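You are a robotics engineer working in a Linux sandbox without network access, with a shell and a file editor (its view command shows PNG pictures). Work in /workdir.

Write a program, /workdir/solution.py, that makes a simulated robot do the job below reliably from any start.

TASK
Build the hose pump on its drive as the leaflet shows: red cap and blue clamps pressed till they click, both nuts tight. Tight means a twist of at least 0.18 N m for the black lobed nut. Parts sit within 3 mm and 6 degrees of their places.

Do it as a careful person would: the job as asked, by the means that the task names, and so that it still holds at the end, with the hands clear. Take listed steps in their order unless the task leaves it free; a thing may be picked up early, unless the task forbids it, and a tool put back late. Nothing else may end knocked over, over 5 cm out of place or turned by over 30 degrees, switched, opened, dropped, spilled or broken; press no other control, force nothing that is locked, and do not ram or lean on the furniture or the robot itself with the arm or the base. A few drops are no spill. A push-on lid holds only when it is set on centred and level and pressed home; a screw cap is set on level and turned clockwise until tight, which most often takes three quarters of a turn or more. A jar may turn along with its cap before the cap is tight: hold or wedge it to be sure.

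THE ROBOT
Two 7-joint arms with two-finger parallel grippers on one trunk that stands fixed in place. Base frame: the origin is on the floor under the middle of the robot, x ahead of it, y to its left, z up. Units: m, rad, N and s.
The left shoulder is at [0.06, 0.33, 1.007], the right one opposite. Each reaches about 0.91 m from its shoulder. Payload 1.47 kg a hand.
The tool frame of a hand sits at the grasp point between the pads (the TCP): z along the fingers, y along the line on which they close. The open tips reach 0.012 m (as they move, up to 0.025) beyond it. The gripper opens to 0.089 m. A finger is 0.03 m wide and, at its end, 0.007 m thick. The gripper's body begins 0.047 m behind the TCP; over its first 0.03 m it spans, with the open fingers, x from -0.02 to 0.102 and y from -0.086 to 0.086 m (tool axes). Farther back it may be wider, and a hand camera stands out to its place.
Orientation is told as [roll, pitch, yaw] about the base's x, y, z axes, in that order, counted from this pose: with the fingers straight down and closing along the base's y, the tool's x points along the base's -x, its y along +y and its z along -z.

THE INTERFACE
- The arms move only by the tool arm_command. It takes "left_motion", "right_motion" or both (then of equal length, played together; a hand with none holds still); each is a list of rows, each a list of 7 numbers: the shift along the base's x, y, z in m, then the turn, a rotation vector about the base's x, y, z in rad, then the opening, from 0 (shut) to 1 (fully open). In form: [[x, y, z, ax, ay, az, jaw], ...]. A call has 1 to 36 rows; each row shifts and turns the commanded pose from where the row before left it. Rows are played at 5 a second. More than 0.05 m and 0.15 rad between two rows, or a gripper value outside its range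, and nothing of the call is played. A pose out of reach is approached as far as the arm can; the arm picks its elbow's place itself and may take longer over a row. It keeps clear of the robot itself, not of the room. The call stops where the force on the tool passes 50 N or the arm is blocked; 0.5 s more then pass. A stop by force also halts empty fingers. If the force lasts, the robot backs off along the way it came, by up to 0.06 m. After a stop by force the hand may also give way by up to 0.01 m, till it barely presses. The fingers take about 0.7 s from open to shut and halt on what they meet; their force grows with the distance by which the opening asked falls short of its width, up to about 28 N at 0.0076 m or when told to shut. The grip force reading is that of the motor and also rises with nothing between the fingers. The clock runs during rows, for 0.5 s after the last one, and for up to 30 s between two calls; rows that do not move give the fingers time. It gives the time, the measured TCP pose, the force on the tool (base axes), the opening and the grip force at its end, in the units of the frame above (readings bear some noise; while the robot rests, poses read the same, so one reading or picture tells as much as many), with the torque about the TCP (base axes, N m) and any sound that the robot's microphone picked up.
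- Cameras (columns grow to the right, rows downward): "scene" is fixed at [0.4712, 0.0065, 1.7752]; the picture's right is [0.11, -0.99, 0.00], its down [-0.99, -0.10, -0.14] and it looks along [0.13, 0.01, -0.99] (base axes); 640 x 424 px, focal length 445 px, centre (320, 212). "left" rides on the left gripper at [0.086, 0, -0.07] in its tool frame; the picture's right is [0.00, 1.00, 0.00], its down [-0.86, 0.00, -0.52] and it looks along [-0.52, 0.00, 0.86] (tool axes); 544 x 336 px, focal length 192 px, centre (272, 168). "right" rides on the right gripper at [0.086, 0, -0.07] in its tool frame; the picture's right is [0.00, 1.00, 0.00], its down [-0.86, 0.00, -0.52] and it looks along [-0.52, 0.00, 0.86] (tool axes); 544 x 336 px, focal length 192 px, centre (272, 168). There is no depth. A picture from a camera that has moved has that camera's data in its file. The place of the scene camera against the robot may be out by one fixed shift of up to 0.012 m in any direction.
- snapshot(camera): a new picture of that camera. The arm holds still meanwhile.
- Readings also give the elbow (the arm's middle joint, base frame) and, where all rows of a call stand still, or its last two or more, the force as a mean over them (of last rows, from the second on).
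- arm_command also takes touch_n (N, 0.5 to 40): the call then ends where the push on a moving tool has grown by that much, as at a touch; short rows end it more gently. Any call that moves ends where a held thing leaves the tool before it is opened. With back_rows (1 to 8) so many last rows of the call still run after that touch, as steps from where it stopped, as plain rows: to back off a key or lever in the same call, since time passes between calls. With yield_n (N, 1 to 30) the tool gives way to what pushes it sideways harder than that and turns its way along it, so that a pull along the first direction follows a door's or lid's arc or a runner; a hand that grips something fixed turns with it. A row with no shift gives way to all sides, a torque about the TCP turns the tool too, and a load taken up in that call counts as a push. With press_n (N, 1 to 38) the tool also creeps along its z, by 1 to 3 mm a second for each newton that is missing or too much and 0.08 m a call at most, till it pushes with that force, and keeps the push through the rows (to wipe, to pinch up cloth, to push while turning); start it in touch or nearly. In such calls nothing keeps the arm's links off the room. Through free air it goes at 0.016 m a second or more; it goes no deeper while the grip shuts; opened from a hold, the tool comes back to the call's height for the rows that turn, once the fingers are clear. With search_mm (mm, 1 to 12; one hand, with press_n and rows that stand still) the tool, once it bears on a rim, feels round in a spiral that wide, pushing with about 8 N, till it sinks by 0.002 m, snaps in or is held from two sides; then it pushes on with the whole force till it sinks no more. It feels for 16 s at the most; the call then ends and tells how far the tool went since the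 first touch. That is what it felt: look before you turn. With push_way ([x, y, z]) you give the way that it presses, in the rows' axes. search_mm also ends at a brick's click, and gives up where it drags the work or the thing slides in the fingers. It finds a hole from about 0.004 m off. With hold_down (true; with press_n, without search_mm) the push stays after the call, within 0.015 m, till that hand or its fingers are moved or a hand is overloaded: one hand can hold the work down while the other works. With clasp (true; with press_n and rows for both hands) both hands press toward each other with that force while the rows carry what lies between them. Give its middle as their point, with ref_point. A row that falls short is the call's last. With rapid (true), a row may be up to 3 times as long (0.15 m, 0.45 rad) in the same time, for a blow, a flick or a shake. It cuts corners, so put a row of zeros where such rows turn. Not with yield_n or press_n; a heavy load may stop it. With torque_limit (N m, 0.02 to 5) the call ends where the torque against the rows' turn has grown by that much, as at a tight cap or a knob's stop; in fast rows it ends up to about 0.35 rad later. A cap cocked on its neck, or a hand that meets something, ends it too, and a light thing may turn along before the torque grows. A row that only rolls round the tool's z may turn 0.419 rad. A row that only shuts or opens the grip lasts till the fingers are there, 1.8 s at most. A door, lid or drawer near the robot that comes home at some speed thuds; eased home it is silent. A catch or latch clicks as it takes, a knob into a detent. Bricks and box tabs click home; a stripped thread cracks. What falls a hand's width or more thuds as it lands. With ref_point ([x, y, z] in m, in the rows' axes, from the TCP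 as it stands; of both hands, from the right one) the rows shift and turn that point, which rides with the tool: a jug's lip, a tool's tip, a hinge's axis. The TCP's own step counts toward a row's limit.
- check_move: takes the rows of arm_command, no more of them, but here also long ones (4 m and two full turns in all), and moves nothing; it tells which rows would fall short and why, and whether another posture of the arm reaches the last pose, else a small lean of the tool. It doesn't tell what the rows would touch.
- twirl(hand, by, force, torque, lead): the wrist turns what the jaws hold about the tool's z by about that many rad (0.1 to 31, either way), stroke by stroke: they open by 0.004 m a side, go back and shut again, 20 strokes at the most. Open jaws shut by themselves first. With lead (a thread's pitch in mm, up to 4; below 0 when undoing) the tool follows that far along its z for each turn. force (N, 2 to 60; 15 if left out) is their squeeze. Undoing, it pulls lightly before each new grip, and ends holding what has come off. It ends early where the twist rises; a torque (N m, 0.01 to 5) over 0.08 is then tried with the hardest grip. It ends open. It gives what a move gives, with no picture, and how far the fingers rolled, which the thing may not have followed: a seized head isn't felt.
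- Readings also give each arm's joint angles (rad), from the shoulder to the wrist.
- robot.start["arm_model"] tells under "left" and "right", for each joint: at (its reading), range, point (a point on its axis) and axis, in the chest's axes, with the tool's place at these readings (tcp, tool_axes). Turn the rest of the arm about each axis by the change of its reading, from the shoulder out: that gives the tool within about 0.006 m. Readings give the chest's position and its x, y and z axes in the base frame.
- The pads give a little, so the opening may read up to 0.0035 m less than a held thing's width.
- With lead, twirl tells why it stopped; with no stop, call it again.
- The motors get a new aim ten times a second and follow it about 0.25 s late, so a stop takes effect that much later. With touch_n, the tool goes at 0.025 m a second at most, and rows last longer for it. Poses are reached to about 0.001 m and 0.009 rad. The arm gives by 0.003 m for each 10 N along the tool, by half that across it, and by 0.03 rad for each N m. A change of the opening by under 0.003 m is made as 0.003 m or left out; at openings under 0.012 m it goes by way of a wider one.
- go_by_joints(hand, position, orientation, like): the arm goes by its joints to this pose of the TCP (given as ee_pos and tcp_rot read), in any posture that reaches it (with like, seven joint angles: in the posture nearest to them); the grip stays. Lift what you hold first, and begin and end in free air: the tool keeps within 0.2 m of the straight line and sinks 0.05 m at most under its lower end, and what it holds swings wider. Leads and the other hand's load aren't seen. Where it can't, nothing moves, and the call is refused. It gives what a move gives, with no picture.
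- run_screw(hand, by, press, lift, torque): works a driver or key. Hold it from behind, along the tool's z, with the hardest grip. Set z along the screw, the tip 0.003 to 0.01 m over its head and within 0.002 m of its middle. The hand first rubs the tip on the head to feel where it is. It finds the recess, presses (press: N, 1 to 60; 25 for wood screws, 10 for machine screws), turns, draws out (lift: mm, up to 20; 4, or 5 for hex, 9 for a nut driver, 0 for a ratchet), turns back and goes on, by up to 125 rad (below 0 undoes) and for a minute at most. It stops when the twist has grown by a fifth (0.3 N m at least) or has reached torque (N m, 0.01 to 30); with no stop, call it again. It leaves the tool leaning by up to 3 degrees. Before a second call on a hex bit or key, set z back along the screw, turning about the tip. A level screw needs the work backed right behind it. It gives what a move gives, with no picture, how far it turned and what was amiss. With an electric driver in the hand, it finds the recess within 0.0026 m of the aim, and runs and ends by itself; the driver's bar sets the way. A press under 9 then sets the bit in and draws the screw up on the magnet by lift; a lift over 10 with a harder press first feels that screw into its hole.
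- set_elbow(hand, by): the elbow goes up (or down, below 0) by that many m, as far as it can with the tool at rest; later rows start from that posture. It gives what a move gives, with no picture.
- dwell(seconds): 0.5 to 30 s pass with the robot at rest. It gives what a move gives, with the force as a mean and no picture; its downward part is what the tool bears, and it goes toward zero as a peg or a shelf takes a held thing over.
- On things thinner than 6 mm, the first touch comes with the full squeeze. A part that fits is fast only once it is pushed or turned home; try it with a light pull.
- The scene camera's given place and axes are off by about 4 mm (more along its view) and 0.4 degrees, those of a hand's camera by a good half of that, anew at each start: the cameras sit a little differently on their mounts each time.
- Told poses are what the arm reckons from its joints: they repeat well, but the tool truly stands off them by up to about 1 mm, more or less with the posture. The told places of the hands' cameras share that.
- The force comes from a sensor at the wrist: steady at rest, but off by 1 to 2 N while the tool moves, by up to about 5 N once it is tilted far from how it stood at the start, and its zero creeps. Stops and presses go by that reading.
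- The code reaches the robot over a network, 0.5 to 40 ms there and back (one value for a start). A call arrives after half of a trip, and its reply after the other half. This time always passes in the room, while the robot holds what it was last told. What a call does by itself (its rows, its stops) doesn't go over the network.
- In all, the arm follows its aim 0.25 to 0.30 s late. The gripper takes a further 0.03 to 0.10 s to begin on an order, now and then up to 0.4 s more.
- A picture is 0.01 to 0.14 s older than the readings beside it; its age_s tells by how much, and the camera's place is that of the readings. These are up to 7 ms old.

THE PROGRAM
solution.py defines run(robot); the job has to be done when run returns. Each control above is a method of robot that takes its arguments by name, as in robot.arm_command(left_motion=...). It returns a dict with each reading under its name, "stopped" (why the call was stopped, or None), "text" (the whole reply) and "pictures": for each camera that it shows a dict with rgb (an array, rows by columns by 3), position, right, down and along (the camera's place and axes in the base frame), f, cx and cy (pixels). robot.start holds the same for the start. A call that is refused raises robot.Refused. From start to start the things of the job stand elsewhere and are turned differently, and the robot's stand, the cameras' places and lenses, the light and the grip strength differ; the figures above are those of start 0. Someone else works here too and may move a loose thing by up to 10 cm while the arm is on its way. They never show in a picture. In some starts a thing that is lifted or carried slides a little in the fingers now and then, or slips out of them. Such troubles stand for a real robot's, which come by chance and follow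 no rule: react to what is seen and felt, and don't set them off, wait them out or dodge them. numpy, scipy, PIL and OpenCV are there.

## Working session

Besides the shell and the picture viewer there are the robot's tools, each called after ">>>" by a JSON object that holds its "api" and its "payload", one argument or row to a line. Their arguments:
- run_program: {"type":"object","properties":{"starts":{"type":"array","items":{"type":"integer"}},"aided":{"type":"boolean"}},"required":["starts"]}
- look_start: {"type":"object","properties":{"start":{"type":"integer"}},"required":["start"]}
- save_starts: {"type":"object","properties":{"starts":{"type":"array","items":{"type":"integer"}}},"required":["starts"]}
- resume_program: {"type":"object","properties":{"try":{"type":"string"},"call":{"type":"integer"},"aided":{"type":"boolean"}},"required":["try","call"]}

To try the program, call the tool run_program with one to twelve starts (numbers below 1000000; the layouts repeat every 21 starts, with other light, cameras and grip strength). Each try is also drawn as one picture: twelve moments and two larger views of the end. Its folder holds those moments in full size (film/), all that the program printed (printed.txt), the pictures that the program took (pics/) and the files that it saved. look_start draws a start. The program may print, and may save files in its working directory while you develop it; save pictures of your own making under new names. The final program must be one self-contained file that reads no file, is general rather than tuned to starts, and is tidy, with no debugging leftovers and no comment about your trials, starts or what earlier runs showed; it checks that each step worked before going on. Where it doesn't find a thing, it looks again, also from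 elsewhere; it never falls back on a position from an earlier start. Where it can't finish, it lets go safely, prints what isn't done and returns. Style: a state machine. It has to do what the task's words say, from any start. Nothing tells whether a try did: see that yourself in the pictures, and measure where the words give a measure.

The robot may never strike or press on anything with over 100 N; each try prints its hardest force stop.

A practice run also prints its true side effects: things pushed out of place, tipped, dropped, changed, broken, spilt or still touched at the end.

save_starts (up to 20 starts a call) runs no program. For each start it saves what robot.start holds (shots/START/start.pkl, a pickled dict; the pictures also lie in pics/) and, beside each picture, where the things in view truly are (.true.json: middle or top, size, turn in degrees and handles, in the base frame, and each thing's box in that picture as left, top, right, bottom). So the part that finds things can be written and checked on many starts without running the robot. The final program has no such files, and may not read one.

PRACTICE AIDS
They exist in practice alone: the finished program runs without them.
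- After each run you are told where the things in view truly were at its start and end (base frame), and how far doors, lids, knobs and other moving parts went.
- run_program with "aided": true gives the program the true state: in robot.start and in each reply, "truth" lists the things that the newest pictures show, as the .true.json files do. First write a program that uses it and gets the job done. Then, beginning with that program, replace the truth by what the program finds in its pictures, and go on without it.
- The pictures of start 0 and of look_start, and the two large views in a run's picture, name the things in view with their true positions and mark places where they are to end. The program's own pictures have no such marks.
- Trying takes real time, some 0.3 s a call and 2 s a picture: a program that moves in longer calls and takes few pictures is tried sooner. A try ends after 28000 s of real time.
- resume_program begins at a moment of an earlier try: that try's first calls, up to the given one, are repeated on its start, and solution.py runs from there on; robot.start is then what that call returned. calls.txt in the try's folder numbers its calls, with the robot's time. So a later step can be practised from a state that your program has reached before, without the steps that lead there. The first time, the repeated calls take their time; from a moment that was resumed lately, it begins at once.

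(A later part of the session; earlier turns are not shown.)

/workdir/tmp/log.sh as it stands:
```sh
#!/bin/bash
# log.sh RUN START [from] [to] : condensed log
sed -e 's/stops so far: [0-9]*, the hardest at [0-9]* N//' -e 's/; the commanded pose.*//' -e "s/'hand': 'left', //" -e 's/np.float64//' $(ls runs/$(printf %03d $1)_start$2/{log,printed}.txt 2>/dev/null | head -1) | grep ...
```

>>> {"api": "run_program", "payload": {
  "starts": [213,214,216,217,218,219,220,221,222,223,224,260],
  "aided": true
}}

```text
start 213: the program ran to its end; ended at 2142 s after 826 calls; force stops 0; side effects: none; picture: runs/053_start213/film.png
truly, at the start (base frame, m): pump drive middle [0.595, 0.235, 0.796], turned -174.0 degrees; cream pump track middle [0.713, 0.519, 0.758], turned -82.0 degrees; black pump rotor middle [0.813, 0.121, 0.756], turned -40.0 degrees; orange roller middle [0.533, -0.25, 0.75], turned 105.0 degrees; orange roller middle [0.728, 0.314, 0.75], turned -29.0 degrees; orange roller middle [0.719, 0.006, 0.75], turned -35.0 degrees; orange roller middle [0.772, 0.277, 0.75], turned 146.0 degrees; silver rotor plate middle [0.546, 0.478, 0.749], turned -43.0 degrees; clear pump cover middle [0.78, -0.17, 0.754], turned -99.0 degrees; blue tube clamp middle [0.643, -0.11, 0.746], turned -108.0 degrees; black lobed nut middle [0.539, -0.002, 0.748], turned -136.0 degrees; blue tube clamp middle [0.615, 0.037, 0.746], turned -18.0 degrees; black lobed nut middle [0.608, -0.187, 0.748], turned -174.0 degrees; red rotor cap middle [0.716, 0.096, 0.747], turned 35.0 degrees
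truly, at the end (base frame, m): pump drive middle [0.595, 0.235, 0.796], turned -174.0 degrees; cream pump track middle [0.596, 0.223, 0.816], turned -174.0 degrees; black pump rotor middle [0.595, 0.231, 0.816], turned -84.0 degrees; clear pump cover middle [0.595, 0.223, 0.848], turned -174.0 degrees; blue tube clamp middle [0.619, 0.29, 0.815], turned 6.0 degrees; black lobed nut middle [0.658, 0.237, 0.848], turned -61.0 degrees; blue tube clamp middle [0.56, 0.284, 0.815], turned -174.0 degrees; black lobed nut middle [0.533, 0.225, 0.848], turned 148.0 degrees
the part slipped out of the fingers. / no way is found to fetch the nut.
calls 826 sim 2141.6 real 2815

start 214: the program ran to its end; ended at 698 s after 305 calls; force stops 0; side effects: none; picture: runs/053_start214/film.png
truly, at the start (base frame, m): pump drive middle [0.711, 0.148, 0.796], turned -84.0 degrees; cream pump track middle [0.681, 0.36, 0.758], turned 93.0 degrees; black pump rotor middle [0.538, 0.084, 0.756], turned 16.0 degrees; orange roller middle [0.836, 0.265, 0.75], turned 175.0 degrees; orange roller middle [0.668, -0.334, 0.75], turned 3.0 degrees; orange roller middle [0.526, 0.202, 0.75], turned -15.0 degrees; orange roller middle [0.582, 0.001, 0.75], turned -85.0 degrees; silver rotor plate middle [0.562, 0.46, 0.749], turned -179.0 degrees; clear pump cover middle [0.77, -0.083, 0.754], turned 120.0 degrees; blue tube clamp middle [0.551, -0.141, 0.746], turned -85.0 degrees; black lobed nut middle [0.885, -0.094, 0.748], turned 156.0 degrees; blue tube clamp middle [0.581, -0.216, 0.746], turned -170.0 degrees; black lobed nut middle [0.609, -0.098, 0.748], turned 22.0 degrees; red rotor cap middle [0.709, 0.031, 0.747], turned -180.0 degrees
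truly, at the end (base frame, m): pump drive middle [0.681, 0.161, 0.796], turned -84.0 degrees; cream pump track middle [0.681, 0.36, 0.758], turned 93.0 degrees; black pump rotor middle [0.685, 0.161, 0.816], turned 6.0 degrees; orange roller middle [0.713, 0.156, 0.815], turned -39.0 degrees; orange roller middle [0.668, 0.139, 0.815], turned 112.0 degrees; orange roller middle [0.704, 0.184, 0.815], turned -179.0 degrees; orange roller middle [0.663, 0.179, 0.815], turned 64.0 degrees; silver rotor plate middle [0.562, 0.46, 0.749], turned -179.0 degrees; clear pump cover middle [0.77, -0.083, 0.754], turned 120.0 degrees; blue tube clamp middle [0.551, -0.141, 0.746], turned -85.0 degrees; black lobed nut middle [0.885, -0.094, 0.748], turned 156.0 degrees; blue tube clamp middle [0.581, -0.216, 0.746], turned -170.0 degrees; black lobed nut middle [0.609, -0.098, 0.748], turned 22.0 degrees; red rotor cap middle [0.709, 0.031, 0.747], turned -180.0 degrees
the fingers missed the roller. / no way is found to fetch the roller. / no way is found to fetch the roller. / no way is found to fetch the roller.
calls 305 sim 697.5 real 971

start 216: the program ran to its end; ended at 1874 s after 754 calls; force stops 0; side effects: none; picture: runs/053_start216/film.png
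truly, at the start (base frame, m): pump drive middle [0.766, 0.235, 0.796], turned -89.0 degrees; cream pump track middle [0.869, 0.465, 0.758], turned -20.0 degrees; black pump rotor middle [0.687, 0.39, 0.756], turned -25.0 degrees; orange roller middle [0.588, 0.104, 0.75], turned -98.0 degrees; orange roller middle [0.571, -0.032, 0.75], turned 55.0 degrees; orange roller middle [0.57, 0.208, 0.75], turned -4.0 degrees; orange roller middle [0.723, 0.058, 0.75], turned 34.0 degrees; silver rotor plate middle [0.581, 0.412, 0.749], turned -172.0 degrees; clear pump cover middle [0.674, -0.098, 0.754], turned -69.0 degrees; blue tube clamp middle [0.574, 0.259, 0.746], turned 180.0 degrees; black lobed nut middle [0.568, -0.154, 0.748], turned 104.0 degrees; blue tube clamp middle [0.784, 0.004, 0.746], turned 103.0 degrees; black lobed nut middle [0.637, 0.19, 0.748], turned 137.0 degrees; red rotor cap middle [0.715, 0.115, 0.747], turned -79.0 degrees
truly, at the end (base frame, m): pump drive middle [0.71, 0.239, 0.796], turned -89.0 degrees; cream pump track middle [0.721, 0.239, 0.816], turned -89.0 degrees; clear pump cover middle [0.721, 0.239, 0.848], turned -89.0 degrees; blue tube clamp middle [0.658, 0.208, 0.815], turned -89.0 degrees; black lobed nut middle [0.715, 0.176, 0.848], turned 118.0 degrees; blue tube clamp middle [0.657, 0.268, 0.815], turned 91.0 degrees; black lobed nut middle [0.713, 0.302, 0.848], turned 96.0 degrees

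calls 754 sim 1873.8 real 2605

start 217: the program ran to its end; ended at 782 s after 329 calls; force stops 0; side effects: none; picture: runs/053_start217/film.png
truly, at the start (base frame, m): pump drive middle [0.717, 0.156, 0.796], turned -10.0 degrees; cream pump track middle [0.777, 0.403, 0.758], turned 47.0 degrees; black pump rotor middle [0.549, 0.124, 0.756], turned 31.0 degrees; orange roller middle [0.64, -0.303, 0.75], turned 174.0 degrees; orange roller middle [0.808, -0.021, 0.75], turned -171.0 degrees; orange roller middle [0.604, 0.005, 0.75], turned -140.0 degrees; orange roller middle [0.622, -0.047, 0.75], turned 158.0 degrees; silver rotor plate middle [0.623, 0.342, 0.749], turned -180.0 degrees; clear pump cover middle [0.711, -0.18, 0.754], turned -33.0 degrees; blue tube clamp middle [0.566, -0.255, 0.746], turned -15.0 degrees; black lobed nut middle [0.604, -0.375, 0.748], turned 34.0 degrees; blue tube clamp middle [0.729, -0.023, 0.746], turned -25.0 degrees; black lobed nut middle [0.82, -0.356, 0.748], turned -14.0 degrees; red rotor cap middle [0.539, 0.021, 0.747], turned 107.0 degrees
truly, at the end (base frame, m): pump drive middle [0.65, 0.16, 0.796], turned -9.0 degrees; cream pump track middle [0.777, 0.403, 0.758], turned 47.0 degrees; black pump rotor middle [0.651, 0.163, 0.816], turned 80.0 degrees; orange roller middle [0.634, 0.187, 0.815], turned -164.0 degrees; orange roller middle [0.627, 0.147, 0.815], turned 45.0 degrees; orange roller middle [0.63, 0.082, 0.75], turned -139.0 degrees; orange roller middle [0.674, 0.18, 0.815], turned -127.0 degrees; silver rotor plate middle [0.623, 0.342, 0.749], turned -180.0 degrees; clear pump cover middle [0.711, -0.18, 0.754], turned -33.0 degrees; blue tube clamp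 middle [0.566, -0.255, 0.746], turned -15.0 degrees; black lobed nut middle [0.604, -0.375, 0.748], turned 34.0 degrees; blue tube clamp middle [0.591, -0.07, 0.746], turned -30.0 degrees; black lobed nut middle [0.82, -0.356, 0.748], turned -14.0 degrees; red rotor cap middle [0.539, 0.021, 0.747], turned 107.0 degrees
no way is found to fetch the roller. / no way is found to fetch the roller. / no way is found to fetch the roller. / no way is found to fetch the roller.
calls 329 sim 782.4 real 1037

start 218: the program ran to its end; ended at 730 s after 306 calls; force stops 0; side effects: none; picture: runs/053_start218/film.png
truly, at the start (base frame, m): pump drive middle [0.689, 0.232, 0.796], turned -173.0 degrees; cream pump track middle [0.693, 0.512, 0.758], turned -13.0 degrees; black pump rotor middle [0.485, 0.434, 0.756], turned 110.0 degrees; orange roller middle [0.496, -0.077, 0.75], turned -107.0 degrees; orange roller middle [0.584, -0.156, 0.75], turned -1.0 degrees; orange roller middle [0.555, 0.234, 0.75], turned 22.0 degrees; orange roller middle [0.569, 0.371, 0.75], turned 111.0 degrees; silver rotor plate middle [0.551, 0.554, 0.749], turned 87.0 degrees; clear pump cover middle [0.661, -0.021, 0.754], turned -138.0 degrees; blue tube clamp middle [0.48, 0.028, 0.746], turned 163.0 degrees; black lobed nut middle [0.529, -0.018, 0.748], turned -177.0 degrees; blue tube clamp middle [0.791, 0.077, 0.746], turned -12.0 degrees; black lobed nut middle [0.569, 0.119, 0.748], turned 19.0 degrees; red rotor cap middle [0.54, 0.277, 0.747], turned -34.0 degrees
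truly, at the end (base frame, m): pump drive middle [0.655, 0.252, 0.796], turned -175.0 degrees; cream pump track middle [0.693, 0.512, 0.758], turned -13.0 degrees; black pump rotor middle [0.656, 0.248, 0.816], turned 94.0 degrees; orange roller middle [0.634, 0.267, 0.815], turned -127.0 degrees; orange roller middle [0.637, 0.226, 0.815], turned -134.0 degrees; orange roller middle [0.675, 0.27, 0.815], turned 33.0 degrees; orange roller middle [0.597, 0.325, 0.75], turned 93.0 degrees; silver rotor plate middle [0.551, 0.554, 0.749], turned 87.0 degrees; clear pump cover middle [0.661, -0.021, 0.754], turned -138.0 degrees; blue tube clamp middle [0.48, 0.028, 0.746], turned 163.0 degrees; black lobed nut middle [0.529, -0.018, 0.748], turned -177.0 degrees; blue tube clamp middle [0.791, 0.077, 0.746], turned -12.0 degrees; black lobed nut middle [0.569, 0.119, 0.748], turned 19.0 degrees; red rotor cap middle [0.54, 0.277, 0.747], turned -34.0 degrees; pump leaflet middle [0.945, 0.348, 0.873], turned -100.0 degrees
no way is found to fetch the roller. / no way is found to fetch the roller. / no way is found to fetch the roller. / no way is found to fetch the roller.
calls 306 sim 729.9 real 1043

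start 219: the program ran to its end; ended at 2088 s after 819 calls; force stops 0; side effects: none; picture: runs/053_start219/film.png
truly, at the start (base frame, m): pump drive middle [0.672, 0.1, 0.796], turned 179.0 degrees; cream pump track middle [0.77, 0.325, 0.758], turned -68.0 degrees; black pump rotor middle [0.591, 0.26, 0.756], turned -153.0 degrees; orange roller middle [0.539, 0.056, 0.75], turned -117.0 degrees; orange roller middle [0.638, -0.08, 0.75], turned -74.0 degrees; orange roller middle [0.562, -0.165, 0.75], turned 41.0 degrees; orange roller middle [0.835, 0.202, 0.75], turned -131.0 degrees; silver rotor plate middle [0.647, 0.474, 0.749], turned 68.0 degrees; clear pump cover middle [0.742, -0.296, 0.754], turned -115.0 degrees; blue tube clamp middle [0.558, -0.219, 0.746], turned 73.0 degrees; black lobed nut middle [0.553, -0.105, 0.748], turned 167.0 degrees; blue tube clamp middle [0.66, 0.002, 0.746], turned 88.0 degrees; black lobed nut middle [0.636, -0.148, 0.748], turned -113.0 degrees; red rotor cap middle [0.742, -0.068, 0.747], turned -146.0 degrees
truly, at the end (base frame, m): pump drive middle [0.646, 0.132, 0.796], turned 178.0 degrees; cream pump track middle [0.646, 0.121, 0.816], turned 178.0 degrees; black pump rotor middle [0.646, 0.128, 0.816], turned -91.0 degrees; clear pump cover middle [0.646, 0.121, 0.848], turned 178.0 degrees; blue tube clamp middle [0.678, 0.183, 0.815], turned 178.0 degrees; black lobed nut middle [0.709, 0.126, 0.848], turned 72.0 degrees; blue tube clamp middle [0.618, 0.185, 0.815], turned 178.0 degrees; black lobed nut middle [0.583, 0.131, 0.848], turned -156.0 degrees

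calls 819 sim 2087.9 real 2717

start 220: the program ran to its end; ended at 2288 s after 868 calls; force stops 0; side effects: none; picture: runs/053_start220/film.png
truly, at the start (base frame, m): pump drive middle [0.675, 0.185, 0.796], turned 12.0 degrees; cream pump track middle [0.696, 0.382, 0.758], turned 102.0 degrees; black pump rotor middle [0.569, 0.391, 0.756], turned -156.0 degrees; orange roller middle [0.51, -0.006, 0.75], turned -92.0 degrees; orange roller middle [0.455, 0.332, 0.75], turned 170.0 degrees; orange roller middle [0.439, 0.267, 0.75], turned -17.0 degrees; orange roller middle [0.644, -0.221, 0.75], turned -35.0 degrees; silver rotor plate middle [0.601, 0.624, 0.749], turned -47.0 degrees; clear pump cover middle [0.687, -0.035, 0.754], turned 110.0 degrees; blue tube clamp middle [0.54, 0.228, 0.746], turned 140.0 degrees; black lobed nut middle [0.477, -0.079, 0.748], turned 16.0 degrees; blue tube clamp middle [0.46, 0.093, 0.746], turned 91.0 degrees; black lobed nut middle [0.524, 0.135, 0.748], turned -121.0 degrees; red rotor cap middle [0.547, -0.073, 0.747], turned -83.0 degrees
truly, at the end (base frame, m): pump drive middle [0.674, 0.186, 0.796], turned 12.0 degrees; cream pump track middle [0.671, 0.197, 0.816], turned 11.0 degrees; black pump rotor middle [0.673, 0.19, 0.816], turned -171.0 degrees; orange roller middle [0.697, 0.173, 0.815], turned 140.0 degrees; orange roller middle [0.656, 0.166, 0.815], turned 92.0 degrees; silver rotor plate middle [0.673, 0.19, 0.834], turned -82.0 degrees; clear pump cover middle [0.673, 0.197, 0.848], turned 11.0 degrees; blue tube clamp middle [0.714, 0.141, 0.815], turned 12.0 degrees; black lobed nut middle [0.735, 0.202, 0.848], turned -41.0 degrees; blue tube clamp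 middle [0.655, 0.129, 0.815], turned 12.0 degrees; black lobed nut middle [0.612, 0.177, 0.848], turned 106.0 degrees
the part slipped out of the fingers.
calls 868 sim 2288.4 real 2924

start 221: the program ran to its end; ended at 1945 s after 782 calls; force stops 0; side effects: none; picture: runs/053_start221/film.png
truly, at the start (base frame, m): pump drive middle [0.722, 0.195, 0.796], turned -174.0 degrees; cream pump track middle [0.784, 0.449, 0.758], turned 67.0 degrees; black pump rotor middle [0.559, 0.52, 0.756], turned -159.0 degrees; orange roller middle [0.445, 0.281, 0.75], turned -126.0 degrees; orange roller middle [0.551, -0.151, 0.75], turned 154.0 degrees; orange roller middle [0.514, 0.214, 0.75], turned -23.0 degrees; orange roller middle [0.631, 0.07, 0.75], turned 19.0 degrees; silver rotor plate middle [0.523, 0.336, 0.749], turned -74.0 degrees; clear pump cover middle [0.64, -0.022, 0.754], turned -173.0 degrees; blue tube clamp middle [0.545, 0.112, 0.746], turned 63.0 degrees; black lobed nut middle [0.664, -0.124, 0.748], turned 64.0 degrees; blue tube clamp middle [0.541, -0.208, 0.746], turned -20.0 degrees; black lobed nut middle [0.621, -0.24, 0.748], turned 16.0 degrees; red rotor cap middle [0.712, -0.179, 0.747], turned -13.0 degrees
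truly, at the end (base frame, m): pump drive middle [0.661, 0.214, 0.796], turned -175.0 degrees; cream pump track middle [0.663, 0.203, 0.816], turned -175.0 degrees; black pump rotor middle [0.661, 0.21, 0.816], turned -174.0 degrees; clear pump cover middle [0.663, 0.203, 0.848], turned -175.0 degrees; blue tube clamp middle [0.686, 0.268, 0.815], turned -175.0 degrees; black lobed nut middle [0.724, 0.216, 0.848], turned -3.0 degrees; blue tube clamp middle [0.627, 0.263, 0.815], turned 5.0 degrees; black lobed nut middle [0.599, 0.205, 0.848], turned -6.0 degrees
the seat of the clamp is out of reach.
calls 782 sim 1944.6 real 2686

start 222: the program ran to its end; ended at 1964 s after 747 calls; force stops 0; side effects: none; picture: runs/053_start222/film.png
truly, at the start (base frame, m): pump drive middle [0.726, 0.131, 0.796], turned 152.0 degrees; cream pump track middle [0.654, 0.464, 0.758], turned -72.0 degrees; black pump rotor middle [0.496, 0.391, 0.756], turned -39.0 degrees; orange roller middle [0.613, 0.262, 0.75], turned -179.0 degrees; orange roller middle [0.545, 0.268, 0.75], turned -21.0 degrees; orange roller middle [0.677, 0.275, 0.75], turned 98.0 degrees; orange roller middle [0.496, 0.283, 0.75], turned 66.0 degrees; silver rotor plate middle [0.497, 0.513, 0.749], turned 86.0 degrees; clear pump cover middle [0.801, -0.121, 0.754], turned -47.0 degrees; blue tube clamp middle [0.538, 0.153, 0.746], turned -50.0 degrees; black lobed nut middle [0.469, 0.133, 0.748], turned 103.0 degrees; blue tube clamp middle [0.589, 0.103, 0.746], turned 1.0 degrees; black lobed nut middle [0.598, -0.27, 0.748], turned 137.0 degrees; red rotor cap middle [0.475, -0.037, 0.747], turned 154.0 degrees
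truly, at the end (base frame, m): pump drive middle [0.655, 0.134, 0.796], turned 153.0 degrees; cream pump track middle [0.649, 0.125, 0.816], turned 152.0 degrees; black pump rotor middle [0.653, 0.131, 0.816], turned -26.0 degrees; clear pump cover middle [0.65, 0.124, 0.848], turned 153.0 degrees; blue tube clamp middle [0.652, 0.194, 0.815], turned 153.0 degrees; black lobed nut middle [0.709, 0.102, 0.848], turned -44.0 degrees; blue tube clamp middle [0.705, 0.167, 0.815], turned -27.0 degrees; black lobed nut middle [0.597, 0.16, 0.848], turned -106.0 degrees

calls 747 sim 1963.7 real 2815

start 223: the program ran to its end; ended at 2062 s after 817 calls; force stops 0; side effects: none; picture: runs/053_start223/film.png
truly, at the start (base frame, m): pump drive middle [0.834, 0.061, 0.796], turned -9.0 degrees; cream pump track middle [0.766, 0.33, 0.758], turned -27.0 degrees; black pump rotor middle [0.597, 0.293, 0.756], turned 53.0 degrees; orange roller middle [0.741, 0.172, 0.75], turned -93.0 degrees; orange roller middle [0.672, 0.12, 0.75], turned 110.0 degrees; orange roller middle [0.645, -0.207, 0.75], turned -162.0 degrees; orange roller middle [0.735, -0.343, 0.75], turned 114.0 degrees; silver rotor plate middle [0.664, 0.478, 0.749], turned 93.0 degrees; clear pump cover middle [0.84, -0.147, 0.754], turned -142.0 degrees; blue tube clamp middle [0.671, -0.029, 0.746], turned -66.0 degrees; black lobed nut middle [0.672, -0.327, 0.748], turned 151.0 degrees; blue tube clamp middle [0.605, 0.147, 0.746], turned -171.0 degrees; black lobed nut middle [0.729, -0.27, 0.748], turned 175.0 degrees; red rotor cap middle [0.654, -0.08, 0.747], turned 129.0 degrees
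truly, at the end (base frame, m): pump drive middle [0.647, 0.131, 0.796], turned -8.0 degrees; cream pump track middle [0.649, 0.142, 0.816], turned -8.0 degrees; black pump rotor middle [0.647, 0.134, 0.816], turned 83.0 degrees; orange roller middle [0.665, 0.112, 0.815], turned 107.0 degrees; silver rotor plate middle [0.648, 0.135, 0.834], turned 83.0 degrees; clear pump cover middle [0.649, 0.142, 0.848], turned -8.0 degrees; blue tube clamp middle [0.61, 0.083, 0.815], turned 173.0 degrees; black lobed nut middle [0.71, 0.126, 0.848], turned 115.0 degrees; blue tube clamp middle [0.67, 0.075, 0.815], turned -7.0 degrees; black lobed nut middle [0.585, 0.143, 0.848], turned -83.0 degrees
the left arm was stopped: out of reach.
calls 817 sim 2061.6 real 2796

start 224: the program ran to its end; ended at 1614 s after 661 calls; force stops 0; side effects: wp nut1 on the floor; picture: runs/053_start224/film.png
truly, at the start (base frame, m): pump drive middle [0.682, 0.3, 0.796], turned 113.0 degrees; cream pump track middle [0.89, 0.378, 0.758], turned 106.0 degrees; black pump rotor middle [0.75, 0.456, 0.756], turned -176.0 degrees; orange roller middle [0.641, -0.08, 0.75], turned -11.0 degrees; orange roller middle [0.668, 0.104, 0.75], turned -163.0 degrees; orange roller middle [0.554, 0.296, 0.75], turned -124.0 degrees; orange roller middle [0.732, -0.111, 0.75], turned 49.0 degrees; silver rotor plate middle [0.646, 0.481, 0.749], turned 92.0 degrees; clear pump cover middle [0.827, -0.022, 0.754], turned 174.0 degrees; blue tube clamp middle [0.674, 0.05, 0.746], turned -25.0 degrees; black lobed nut middle [0.674, -0.013, 0.748], turned 142.0 degrees; blue tube clamp middle [0.625, -0.131, 0.746], turned 69.0 degrees; black lobed nut middle [0.557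, 0.182, 0.748], turned -2.0 degrees; red rotor cap middle [0.603, 0.172, 0.747], turned -84.0 degrees
truly, at the end (base frame, m): pump drive middle [0.681, 0.3, 0.796], turned 114.0 degrees; cream pump track middle [0.671, 0.296, 0.816], turned 114.0 degrees; black pump rotor middle [0.678, 0.299, 0.816], turned -157.0 degrees; clear pump cover middle [0.671, 0.296, 0.848], turned 114.0 degrees; blue tube clamp middle [0.717, 0.349, 0.815], turned 114.0 degrees; black lobed nut middle [0.653, 0.357, 0.848], turned 164.0 degrees; blue tube clamp middle [0.741, 0.294, 0.815], turned 114.0 degrees; pump leaflet middle [1.084, 0.248, 0.873], turned -87.0 degrees
no way is found to fetch the nut. / no way is found to fetch the nut. / no way is found to fetch the nut. / no way is found to fetch the nut.
calls 661 sim 1614.3 real 2264

start 260: the program ran to its end; ended at 1148 s after 515 calls; force stops 0; side effects: none; picture: runs/053_start260/film.png
truly, at the start (base frame, m): pump drive middle [0.689, 0.232, 0.796], turned -173.0 degrees; cream pump track middle [0.693, 0.512, 0.758], turned -13.0 degrees; black pump rotor middle [0.485, 0.434, 0.756], turned 110.0 degrees; orange roller middle [0.496, -0.077, 0.75], turned -107.0 degrees; orange roller middle [0.584, -0.156, 0.75], turned -1.0 degrees; orange roller middle [0.555, 0.234, 0.75], turned 22.0 degrees; orange roller middle [0.569, 0.371, 0.75], turned 111.0 degrees; silver rotor plate middle [0.551, 0.554, 0.749], turned 87.0 degrees; clear pump cover middle [0.661, -0.021, 0.754], turned -138.0 degrees; blue tube clamp middle [0.48, 0.028, 0.746], turned 163.0 degrees; black lobed nut middle [0.529, -0.018, 0.748], turned -177.0 degrees; blue tube clamp middle [0.791,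 0.077, 0.746], turned -12.0 degrees; black lobed nut middle [0.569, 0.119, 0.748], turned 19.0 degrees; red rotor cap middle [0.54, 0.277, 0.747], turned -34.0 degrees
truly, at the end (base frame, m): pump drive middle [0.658, 0.252, 0.796], turned -174.0 degrees; cream pump track middle [0.693, 0.512, 0.758], turned -13.0 degrees; black pump rotor middle [0.658, 0.248, 0.816], turned 96.0 degrees; orange roller middle [0.681, 0.231, 0.815], turned -41.0 degrees; orange roller middle [0.64, 0.226, 0.815], turned 93.0 degrees; orange roller middle [0.635, 0.266, 0.815], turned -21.0 degrees; silver rotor plate middle [0.658, 0.249, 0.834], turned 6.0 degrees; clear pump cover middle [0.661, -0.021, 0.754], turned -138.0 degrees; blue tube clamp middle [0.623, 0.301, 0.815], turned -174.0 degrees; black lobed nut middle [0.53, -0.018, 0.748], turned -177.0 degrees; blue tube clamp middle [0.587, 0.154, 0.756], turned -49.0 degrees; black lobed nut middle [0.569, 0.119, 0.748], turned 19.0 degrees; red rotor cap middle [0.658, 0.248, 0.85], turned 44.0 degrees
no way is found to fetch the clamp. / no way is found to fetch the clamp. / no way is found to fetch the clamp.
calls 515 sim 1148.3 real 1406
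```

```bash
cd /workdir && cp tmp/final_051.py solution.py && for s in 213 214 216 217 218 219 220 221 222 223 224 260; do echo "== $s"; grep -E "fell|Setback|Error|Traceback|Not done" runs/053_start$s/log.txt | grep -v "let go" | sed -e 's/array//g' -e 's/  */ /g' -e 's/fell //' -e 's/\[0\.[0-9]*, -*0\.[0-9]*, 0\.[0-9]*\], //g' | cut -c1-90 | tr '\n' ';'; echo; done
```

```text
== 213
Setback: the part slipped out of the fingers.; roller 89 [(([-21., -21., 75.]), 0)]; roller 75 [(([-150., -109., 10.]), 0)]; roller 22 [(([-99., 241., 10.]), 0)]; roller 71 [(([109., 393., 13.]), 61)]; cap 89 [(([-150., 320., 13.]), 158)]; clamp 33 [(([ 8., 269., 6.]), 90)]; clamp 17 [(([ -7., 340., 6.]), 90)]; nut 63 [(([ 75., 123., 8.]), 0)];Setback: no way is found to fetch the nut.; nut 93 [(([-63., -1., 114.]), 0)];
== 214
Setback: the fingers missed the roller.; roller 15 [(([ -38., -108., 10.]), 0)]; roller 46 [(([ 96., -90., 10.]), 0)]; roller 55 [(([-94., 78., 10.]), 180)];Setback: no way is found to fetch the roller.; roller 80 [(([ 8., 27., 75.]), 180)];Setback: no way is found to fetch the roller.;Setback: no way is found to fetch the roller.;
== 216
 roller 35 [(([ 21., -122., 10.]), 0)]; roller 67 [(([ 30., -54., 77.]), 0)]; roller 19 [(([ 270., -149., 10.]), 0)]; roller 61 [(([148., -22., 10.]), 90)]; cap 45 [(([195., -10., 8.]), 89)]; clamp 53 [(([ -84., -133., 6.]), 90)]; clamp 79 [(([190., -87., 6.]), 90)]; nut 44 [(([-177., -45., 11.]), 46)]; nut 61 [(([-189., -39., 8.]), 0)];
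== 217
 roller 55 [(([ -8., -83., 10.]), 0)]; roller 74 [(([ 68., -177., 10.]), 90)]; roller 81 [(([ 29., -165., 10.]), 90)];Setback: no way is found to fetch the roller.;Setback: no way is found to fetch the roller.;Setback: no way is found to fetch the roller.;Setback: no way is found to fetch the roller.;
== 218
 roller 31 [(([157., 39., 10.]), 0)]; roller 57 [(([ 51., -82., 10.]), 0)]; roller 72 [(([120., 381., 10.]), 90)];Setback: no way is found to fetch the roller.;Setback: no way is found to fetch the roller.;Setback: no way is found to fetch the roller.;Setback: no way is found to fetch the roller.;
== 219
 roller 55 [(([65., 31., 68.]), 0)]; roller 65 [(([ 44., 122., 10.]), 0)]; roller 62 [(([-11., 99., 10.]), 0)]; roller 44 [(([-151., -95., 10.]), 0)]; cap 24 [(([-104., 189., 8.]), 88)]; clamp 16 [(([-14., 126., 6.]), 90)]; clamp 66 [(([ 37., 217., 6.]), 90)]; nut 61 [(([ 69., 166., 13.]), 90)]; nut 21 [(([ 69., 168., 33.]), 81)];
== 220
 roller 38 [(([-165., 105., 10.]), 0)]; roller 20 [(([-197., -155., 10.]), 0)]; roller 28 [(([-113., -396., 10.]), 0)]; roller 46 [(([-108., 66., 81.]), 0)]; cap 53 [(([-101., -132., 7.]), 0)]; clamp 57 [(([-215., -87., 6.]), 90)]; clamp 49 [(([-216., -90., 6.]), 90)]; nut 23 [(([-123., 16., 8.]), 180)]; nut 80 [(([-174., 27., 8.]), 0)];Setback: the part slipped out of the fingers.;
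== 221
 roller 68 [(([ 63., -45., 68.]), 0)]; roller 21 [(([ 8., -153., 10.]), 0)]; roller 55 [(([37., 95., 10.]), 0)]; roller over [(([ 78., 219., 16.]), 0)]; cap 54 [(([ 48., 362., 7.]), 0)]; clamp 83 [(([167., 324., 6.]), 90)]; clamp 66 [(([148., 102., 6.]), 90)];Setback: the seat of the clamp is out of reach.; nut 91 [(([ 70., 284., 13.]), 78)]; nut 82 [(([ 78., 284., 31.]), 13)];
== 222
 roller 18 [(([212., -59., 10.]), 0)]; roller 60 [(([259., -31., 10.]), 90)]; roller 34 [(([ 55., -141., 10.]), 0)]; roller 48 [(([248., -32., 10.]), 90)]; cap 94 [(([ 0., -0., 111.]), 0)]; clamp 26 [(([191., 9., 6.]), 90)]; clamp 64 [(([ 37., 163., 6.]), 90)]; nut 21 [(([156., 80., 11.]), 47)]; nut 69 [(([ 98., 100., 8.]), 180)];
== 223
 roller 49 [(([ -36., -112., 10.]), 0)]; roller 94 [(([-21., -21., 75.]), 0)]; roller 35 [(([ 52., -316., 10.]), 90)]; roller 67 [(([ -21., -256., 10.]), 0)]; cap 22 [(([ 34., -213., 7.]), 0)];Setback: the left arm was stopped: out of reach.; clamp 58 [(([-149., 432., 6.]), 90)]; clamp 37 [(([ 14., -165., 6.]), 90)]; nut 50 [(([ 40., -366., 8.]), 0)]; nut 94 [(([ -31., -228., 8.]), 0)];
== 224
 roller 62 [(([33., 42., 68.]), 0)]; roller 64 [(([-52., 44., 68.]), 0)]; roller 72 [(([-102., 63., 10.]), 0)]; roller 17 [(([-400., 113., 10.]), 0)]; cap 72 [(([-37., 84., 8.]), 88)]; clamp 92 [(([-181., 142., 17.]), 0)]; clamp 89 [(([-325., 238., 6.]), 90)]; nut 74 [(([125., 175., -15.]), 4)];Setback: no way is found to fetch the nut.;Setback: no way is found to fetch the nut.;Setback: no way is found to fetch the nut.;Setback: no way is found to fetch the nut.;
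== 260
 roller 45 [(([ 51., -105., 10.]), 0)]; roller 34 [(([191., 258., 10.]), 90)]; roller 35 [(([116., 395., 10.]), 0)]; roller 17 [(([239., 262., 10.]), 180)]; cap 60 [(([120., -15., 7.]), 0)]; clamp 67 [(([188., 276., 6.]), 90)]; clamp 69 [(([81., 87., 16.]), 180)];Setback: no way is found to fetch the clamp.;Setback: no way is found to fetch the clamp.;Setback: no way is found to fetch the clamp.;
```

```bash
cd /workdir && bash tmp/log.sh 53 214 | awk '/fell roller/{n++} n>=4' | grep -v "measure_drive\|retrace\|take_stock\|survey" | head -40 | cut -c1-200; echo ....; bash tmp/log.sh 53 223 | grep -B7 "out of reach" | head -12 | cut -c1-260; echo ....;  bash tmp/log.sh 53 221 | grep -B9 "out of reach" | cut -c1-200
```

```text
      fell roller 80 [([0.713, 0.156, 0.815], array([ 8., 27., 75.]), 180)]
Setback: let go rol.
#92 call 260 t=564 recover 
      truth orange roller [0.713, 0.156, 0.815] 180
      on pump roller [(array([ 8., 27., 75.]), 0, (1.36), 'TRUE[ 0.  -0.2 -0.4] tilt 180')]
#97 call 270 t=587 search 
Setback: no way is found to fetch the roller.
#99 call 270 t=587 recover 
      truth orange roller [0.713, 0.156, 0.815] 180
      on pump roller []
      observe missing ['roller']
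#104 call 280 t=629 search 
      observe missing ['roller']
      observe missing ['roller']
      observe missing ['roller']
      observe missing ['roller']
      observe missing ['roller']
      observe missing ['roller']
      observe missing ['roller']
      observe missing ['roller']
      observe missing ['roller']
      observe missing ['roller']
      observe missing ['roller']
      observe missing ['roller']
Setback: no way is found to fetch the roller.
#106 call 305 t=698 recover 
....
   [476] 1021s l 15 {'touch_n': 5} p=[647.2 134.6 879.1] F=[-0.8  1.7 -1.1] Tz=0.01 w=16.8 TOUCH 10
      off seat [[-0.01 -0.3   8.  ] [ 0.06 -0.15  0.29]]
   [477] 1028s l 5 {'press_n': 12, 'search_mm': 3} p=[646.2 134.6 871.4] F=[-0.6  1.7 -0.1] Tz=0.01 w=16.8 the left tool went since the first touch: [-0.0009, 0.0001, -0.0012] | heard: snap | stopped 
      off seat [[-1.01 -0.3   0.3 ] [-0.17 -1.73 -0.04]]
#152 call 478 t=1029 press 
#153 call 478 t=1029 leave 
#155 call 479 t=1033 approach clamp (590.9 582.4 739.8 y28.4) left tilt 52 twist -88 -> (590.0 574.0 758.5 y180.0)
Setback: the left arm was stopped: out of reach.
....
      hold  [0. 0. 0.] [0. 0. 0.] TRUE[ 0.5  0.9 -0. ] tilt 0
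   [496] 1041s l 15 {'touch_n': 3} p=[510.3  67.2 771.3] F=[-0.3  0.3  1.6] Tz=-0.05 w=23.9 TOUCH 15
#160 call 498 t=1044 approach clamp (510.2 95.5 756.3 y-0.0) left tilt 0 twist 28 -> seat
      refine (510.3 83.8 756.3 y-179.7) 0.65 TRUE[-0.3  0.2  0.7] tilt 0
#161 call 502 t=1050 grasp 
   [504] 1056s l 10 {'touch_n': 6} p=[510.6  88.8 779.1] F=[ 0.1 -0.2  1.2] Tz=0.00 w=28.4 
      noted [-0.4   0.24 -0.47] [-0.09  0.43 -0.18] elbow short 1 
#162 call 506 t=1058 align 
      hold  [0. 0. 0.] [0. 0. 0.] TRUE[ 1.  -0.1  0.1] tilt 0
Setback: the seat of the clamp is out of reach.
```

```bash
cd /workdir; cmp solution.py tmp/final_051.py && echo same; wc -l solution.py src/*.py; ls; ls tries 2>/dev/null | tail -30
```

```text
same
  1973 solution.py
   106 src/a_head.py
   113 src/b_shapes.py
   179 src/c_models.py
   165 src/d_fit.py
   216 src/e_find.py
   310 src/f_arm.py
   418 src/g_plan.py
   481 src/h_job.py
  3961 total
old
pics
runs
shots
solution.py
src
start0
tmp
```

```bash
cd /workdir; ls runs | tail -30; ls runs/051* | head -40
```

```text
047_start211
047_start212
048_start206
049_start206
050_start204
051_start258
051_start259
051_start260
051_start261
051_start262
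051_start263
051_start264
051_start265
051_start266
051_start267
051_start268
051_start269
052_start260
053_start213
053_start214
053_start216
053_start217
053_start218
053_start219
053_start220
053_start221
053_start222
053_start223
053_start224
053_start260
runs/051_start258:
calls.txt
film
film.png
pics
printed.txt
solution.py

runs/051_start259:
calls.txt
film
film.png
pics
printed.txt
solution.py

runs/051_start260:
calls.txt
film
film.png
pics
printed.txt
solution.py

runs/051_start261:
calls.txt
film
film.png
pics
printed.txt
solution.py

runs/051_start262:
calls.txt
film
film.png
pics
printed.txt
solution.py
```

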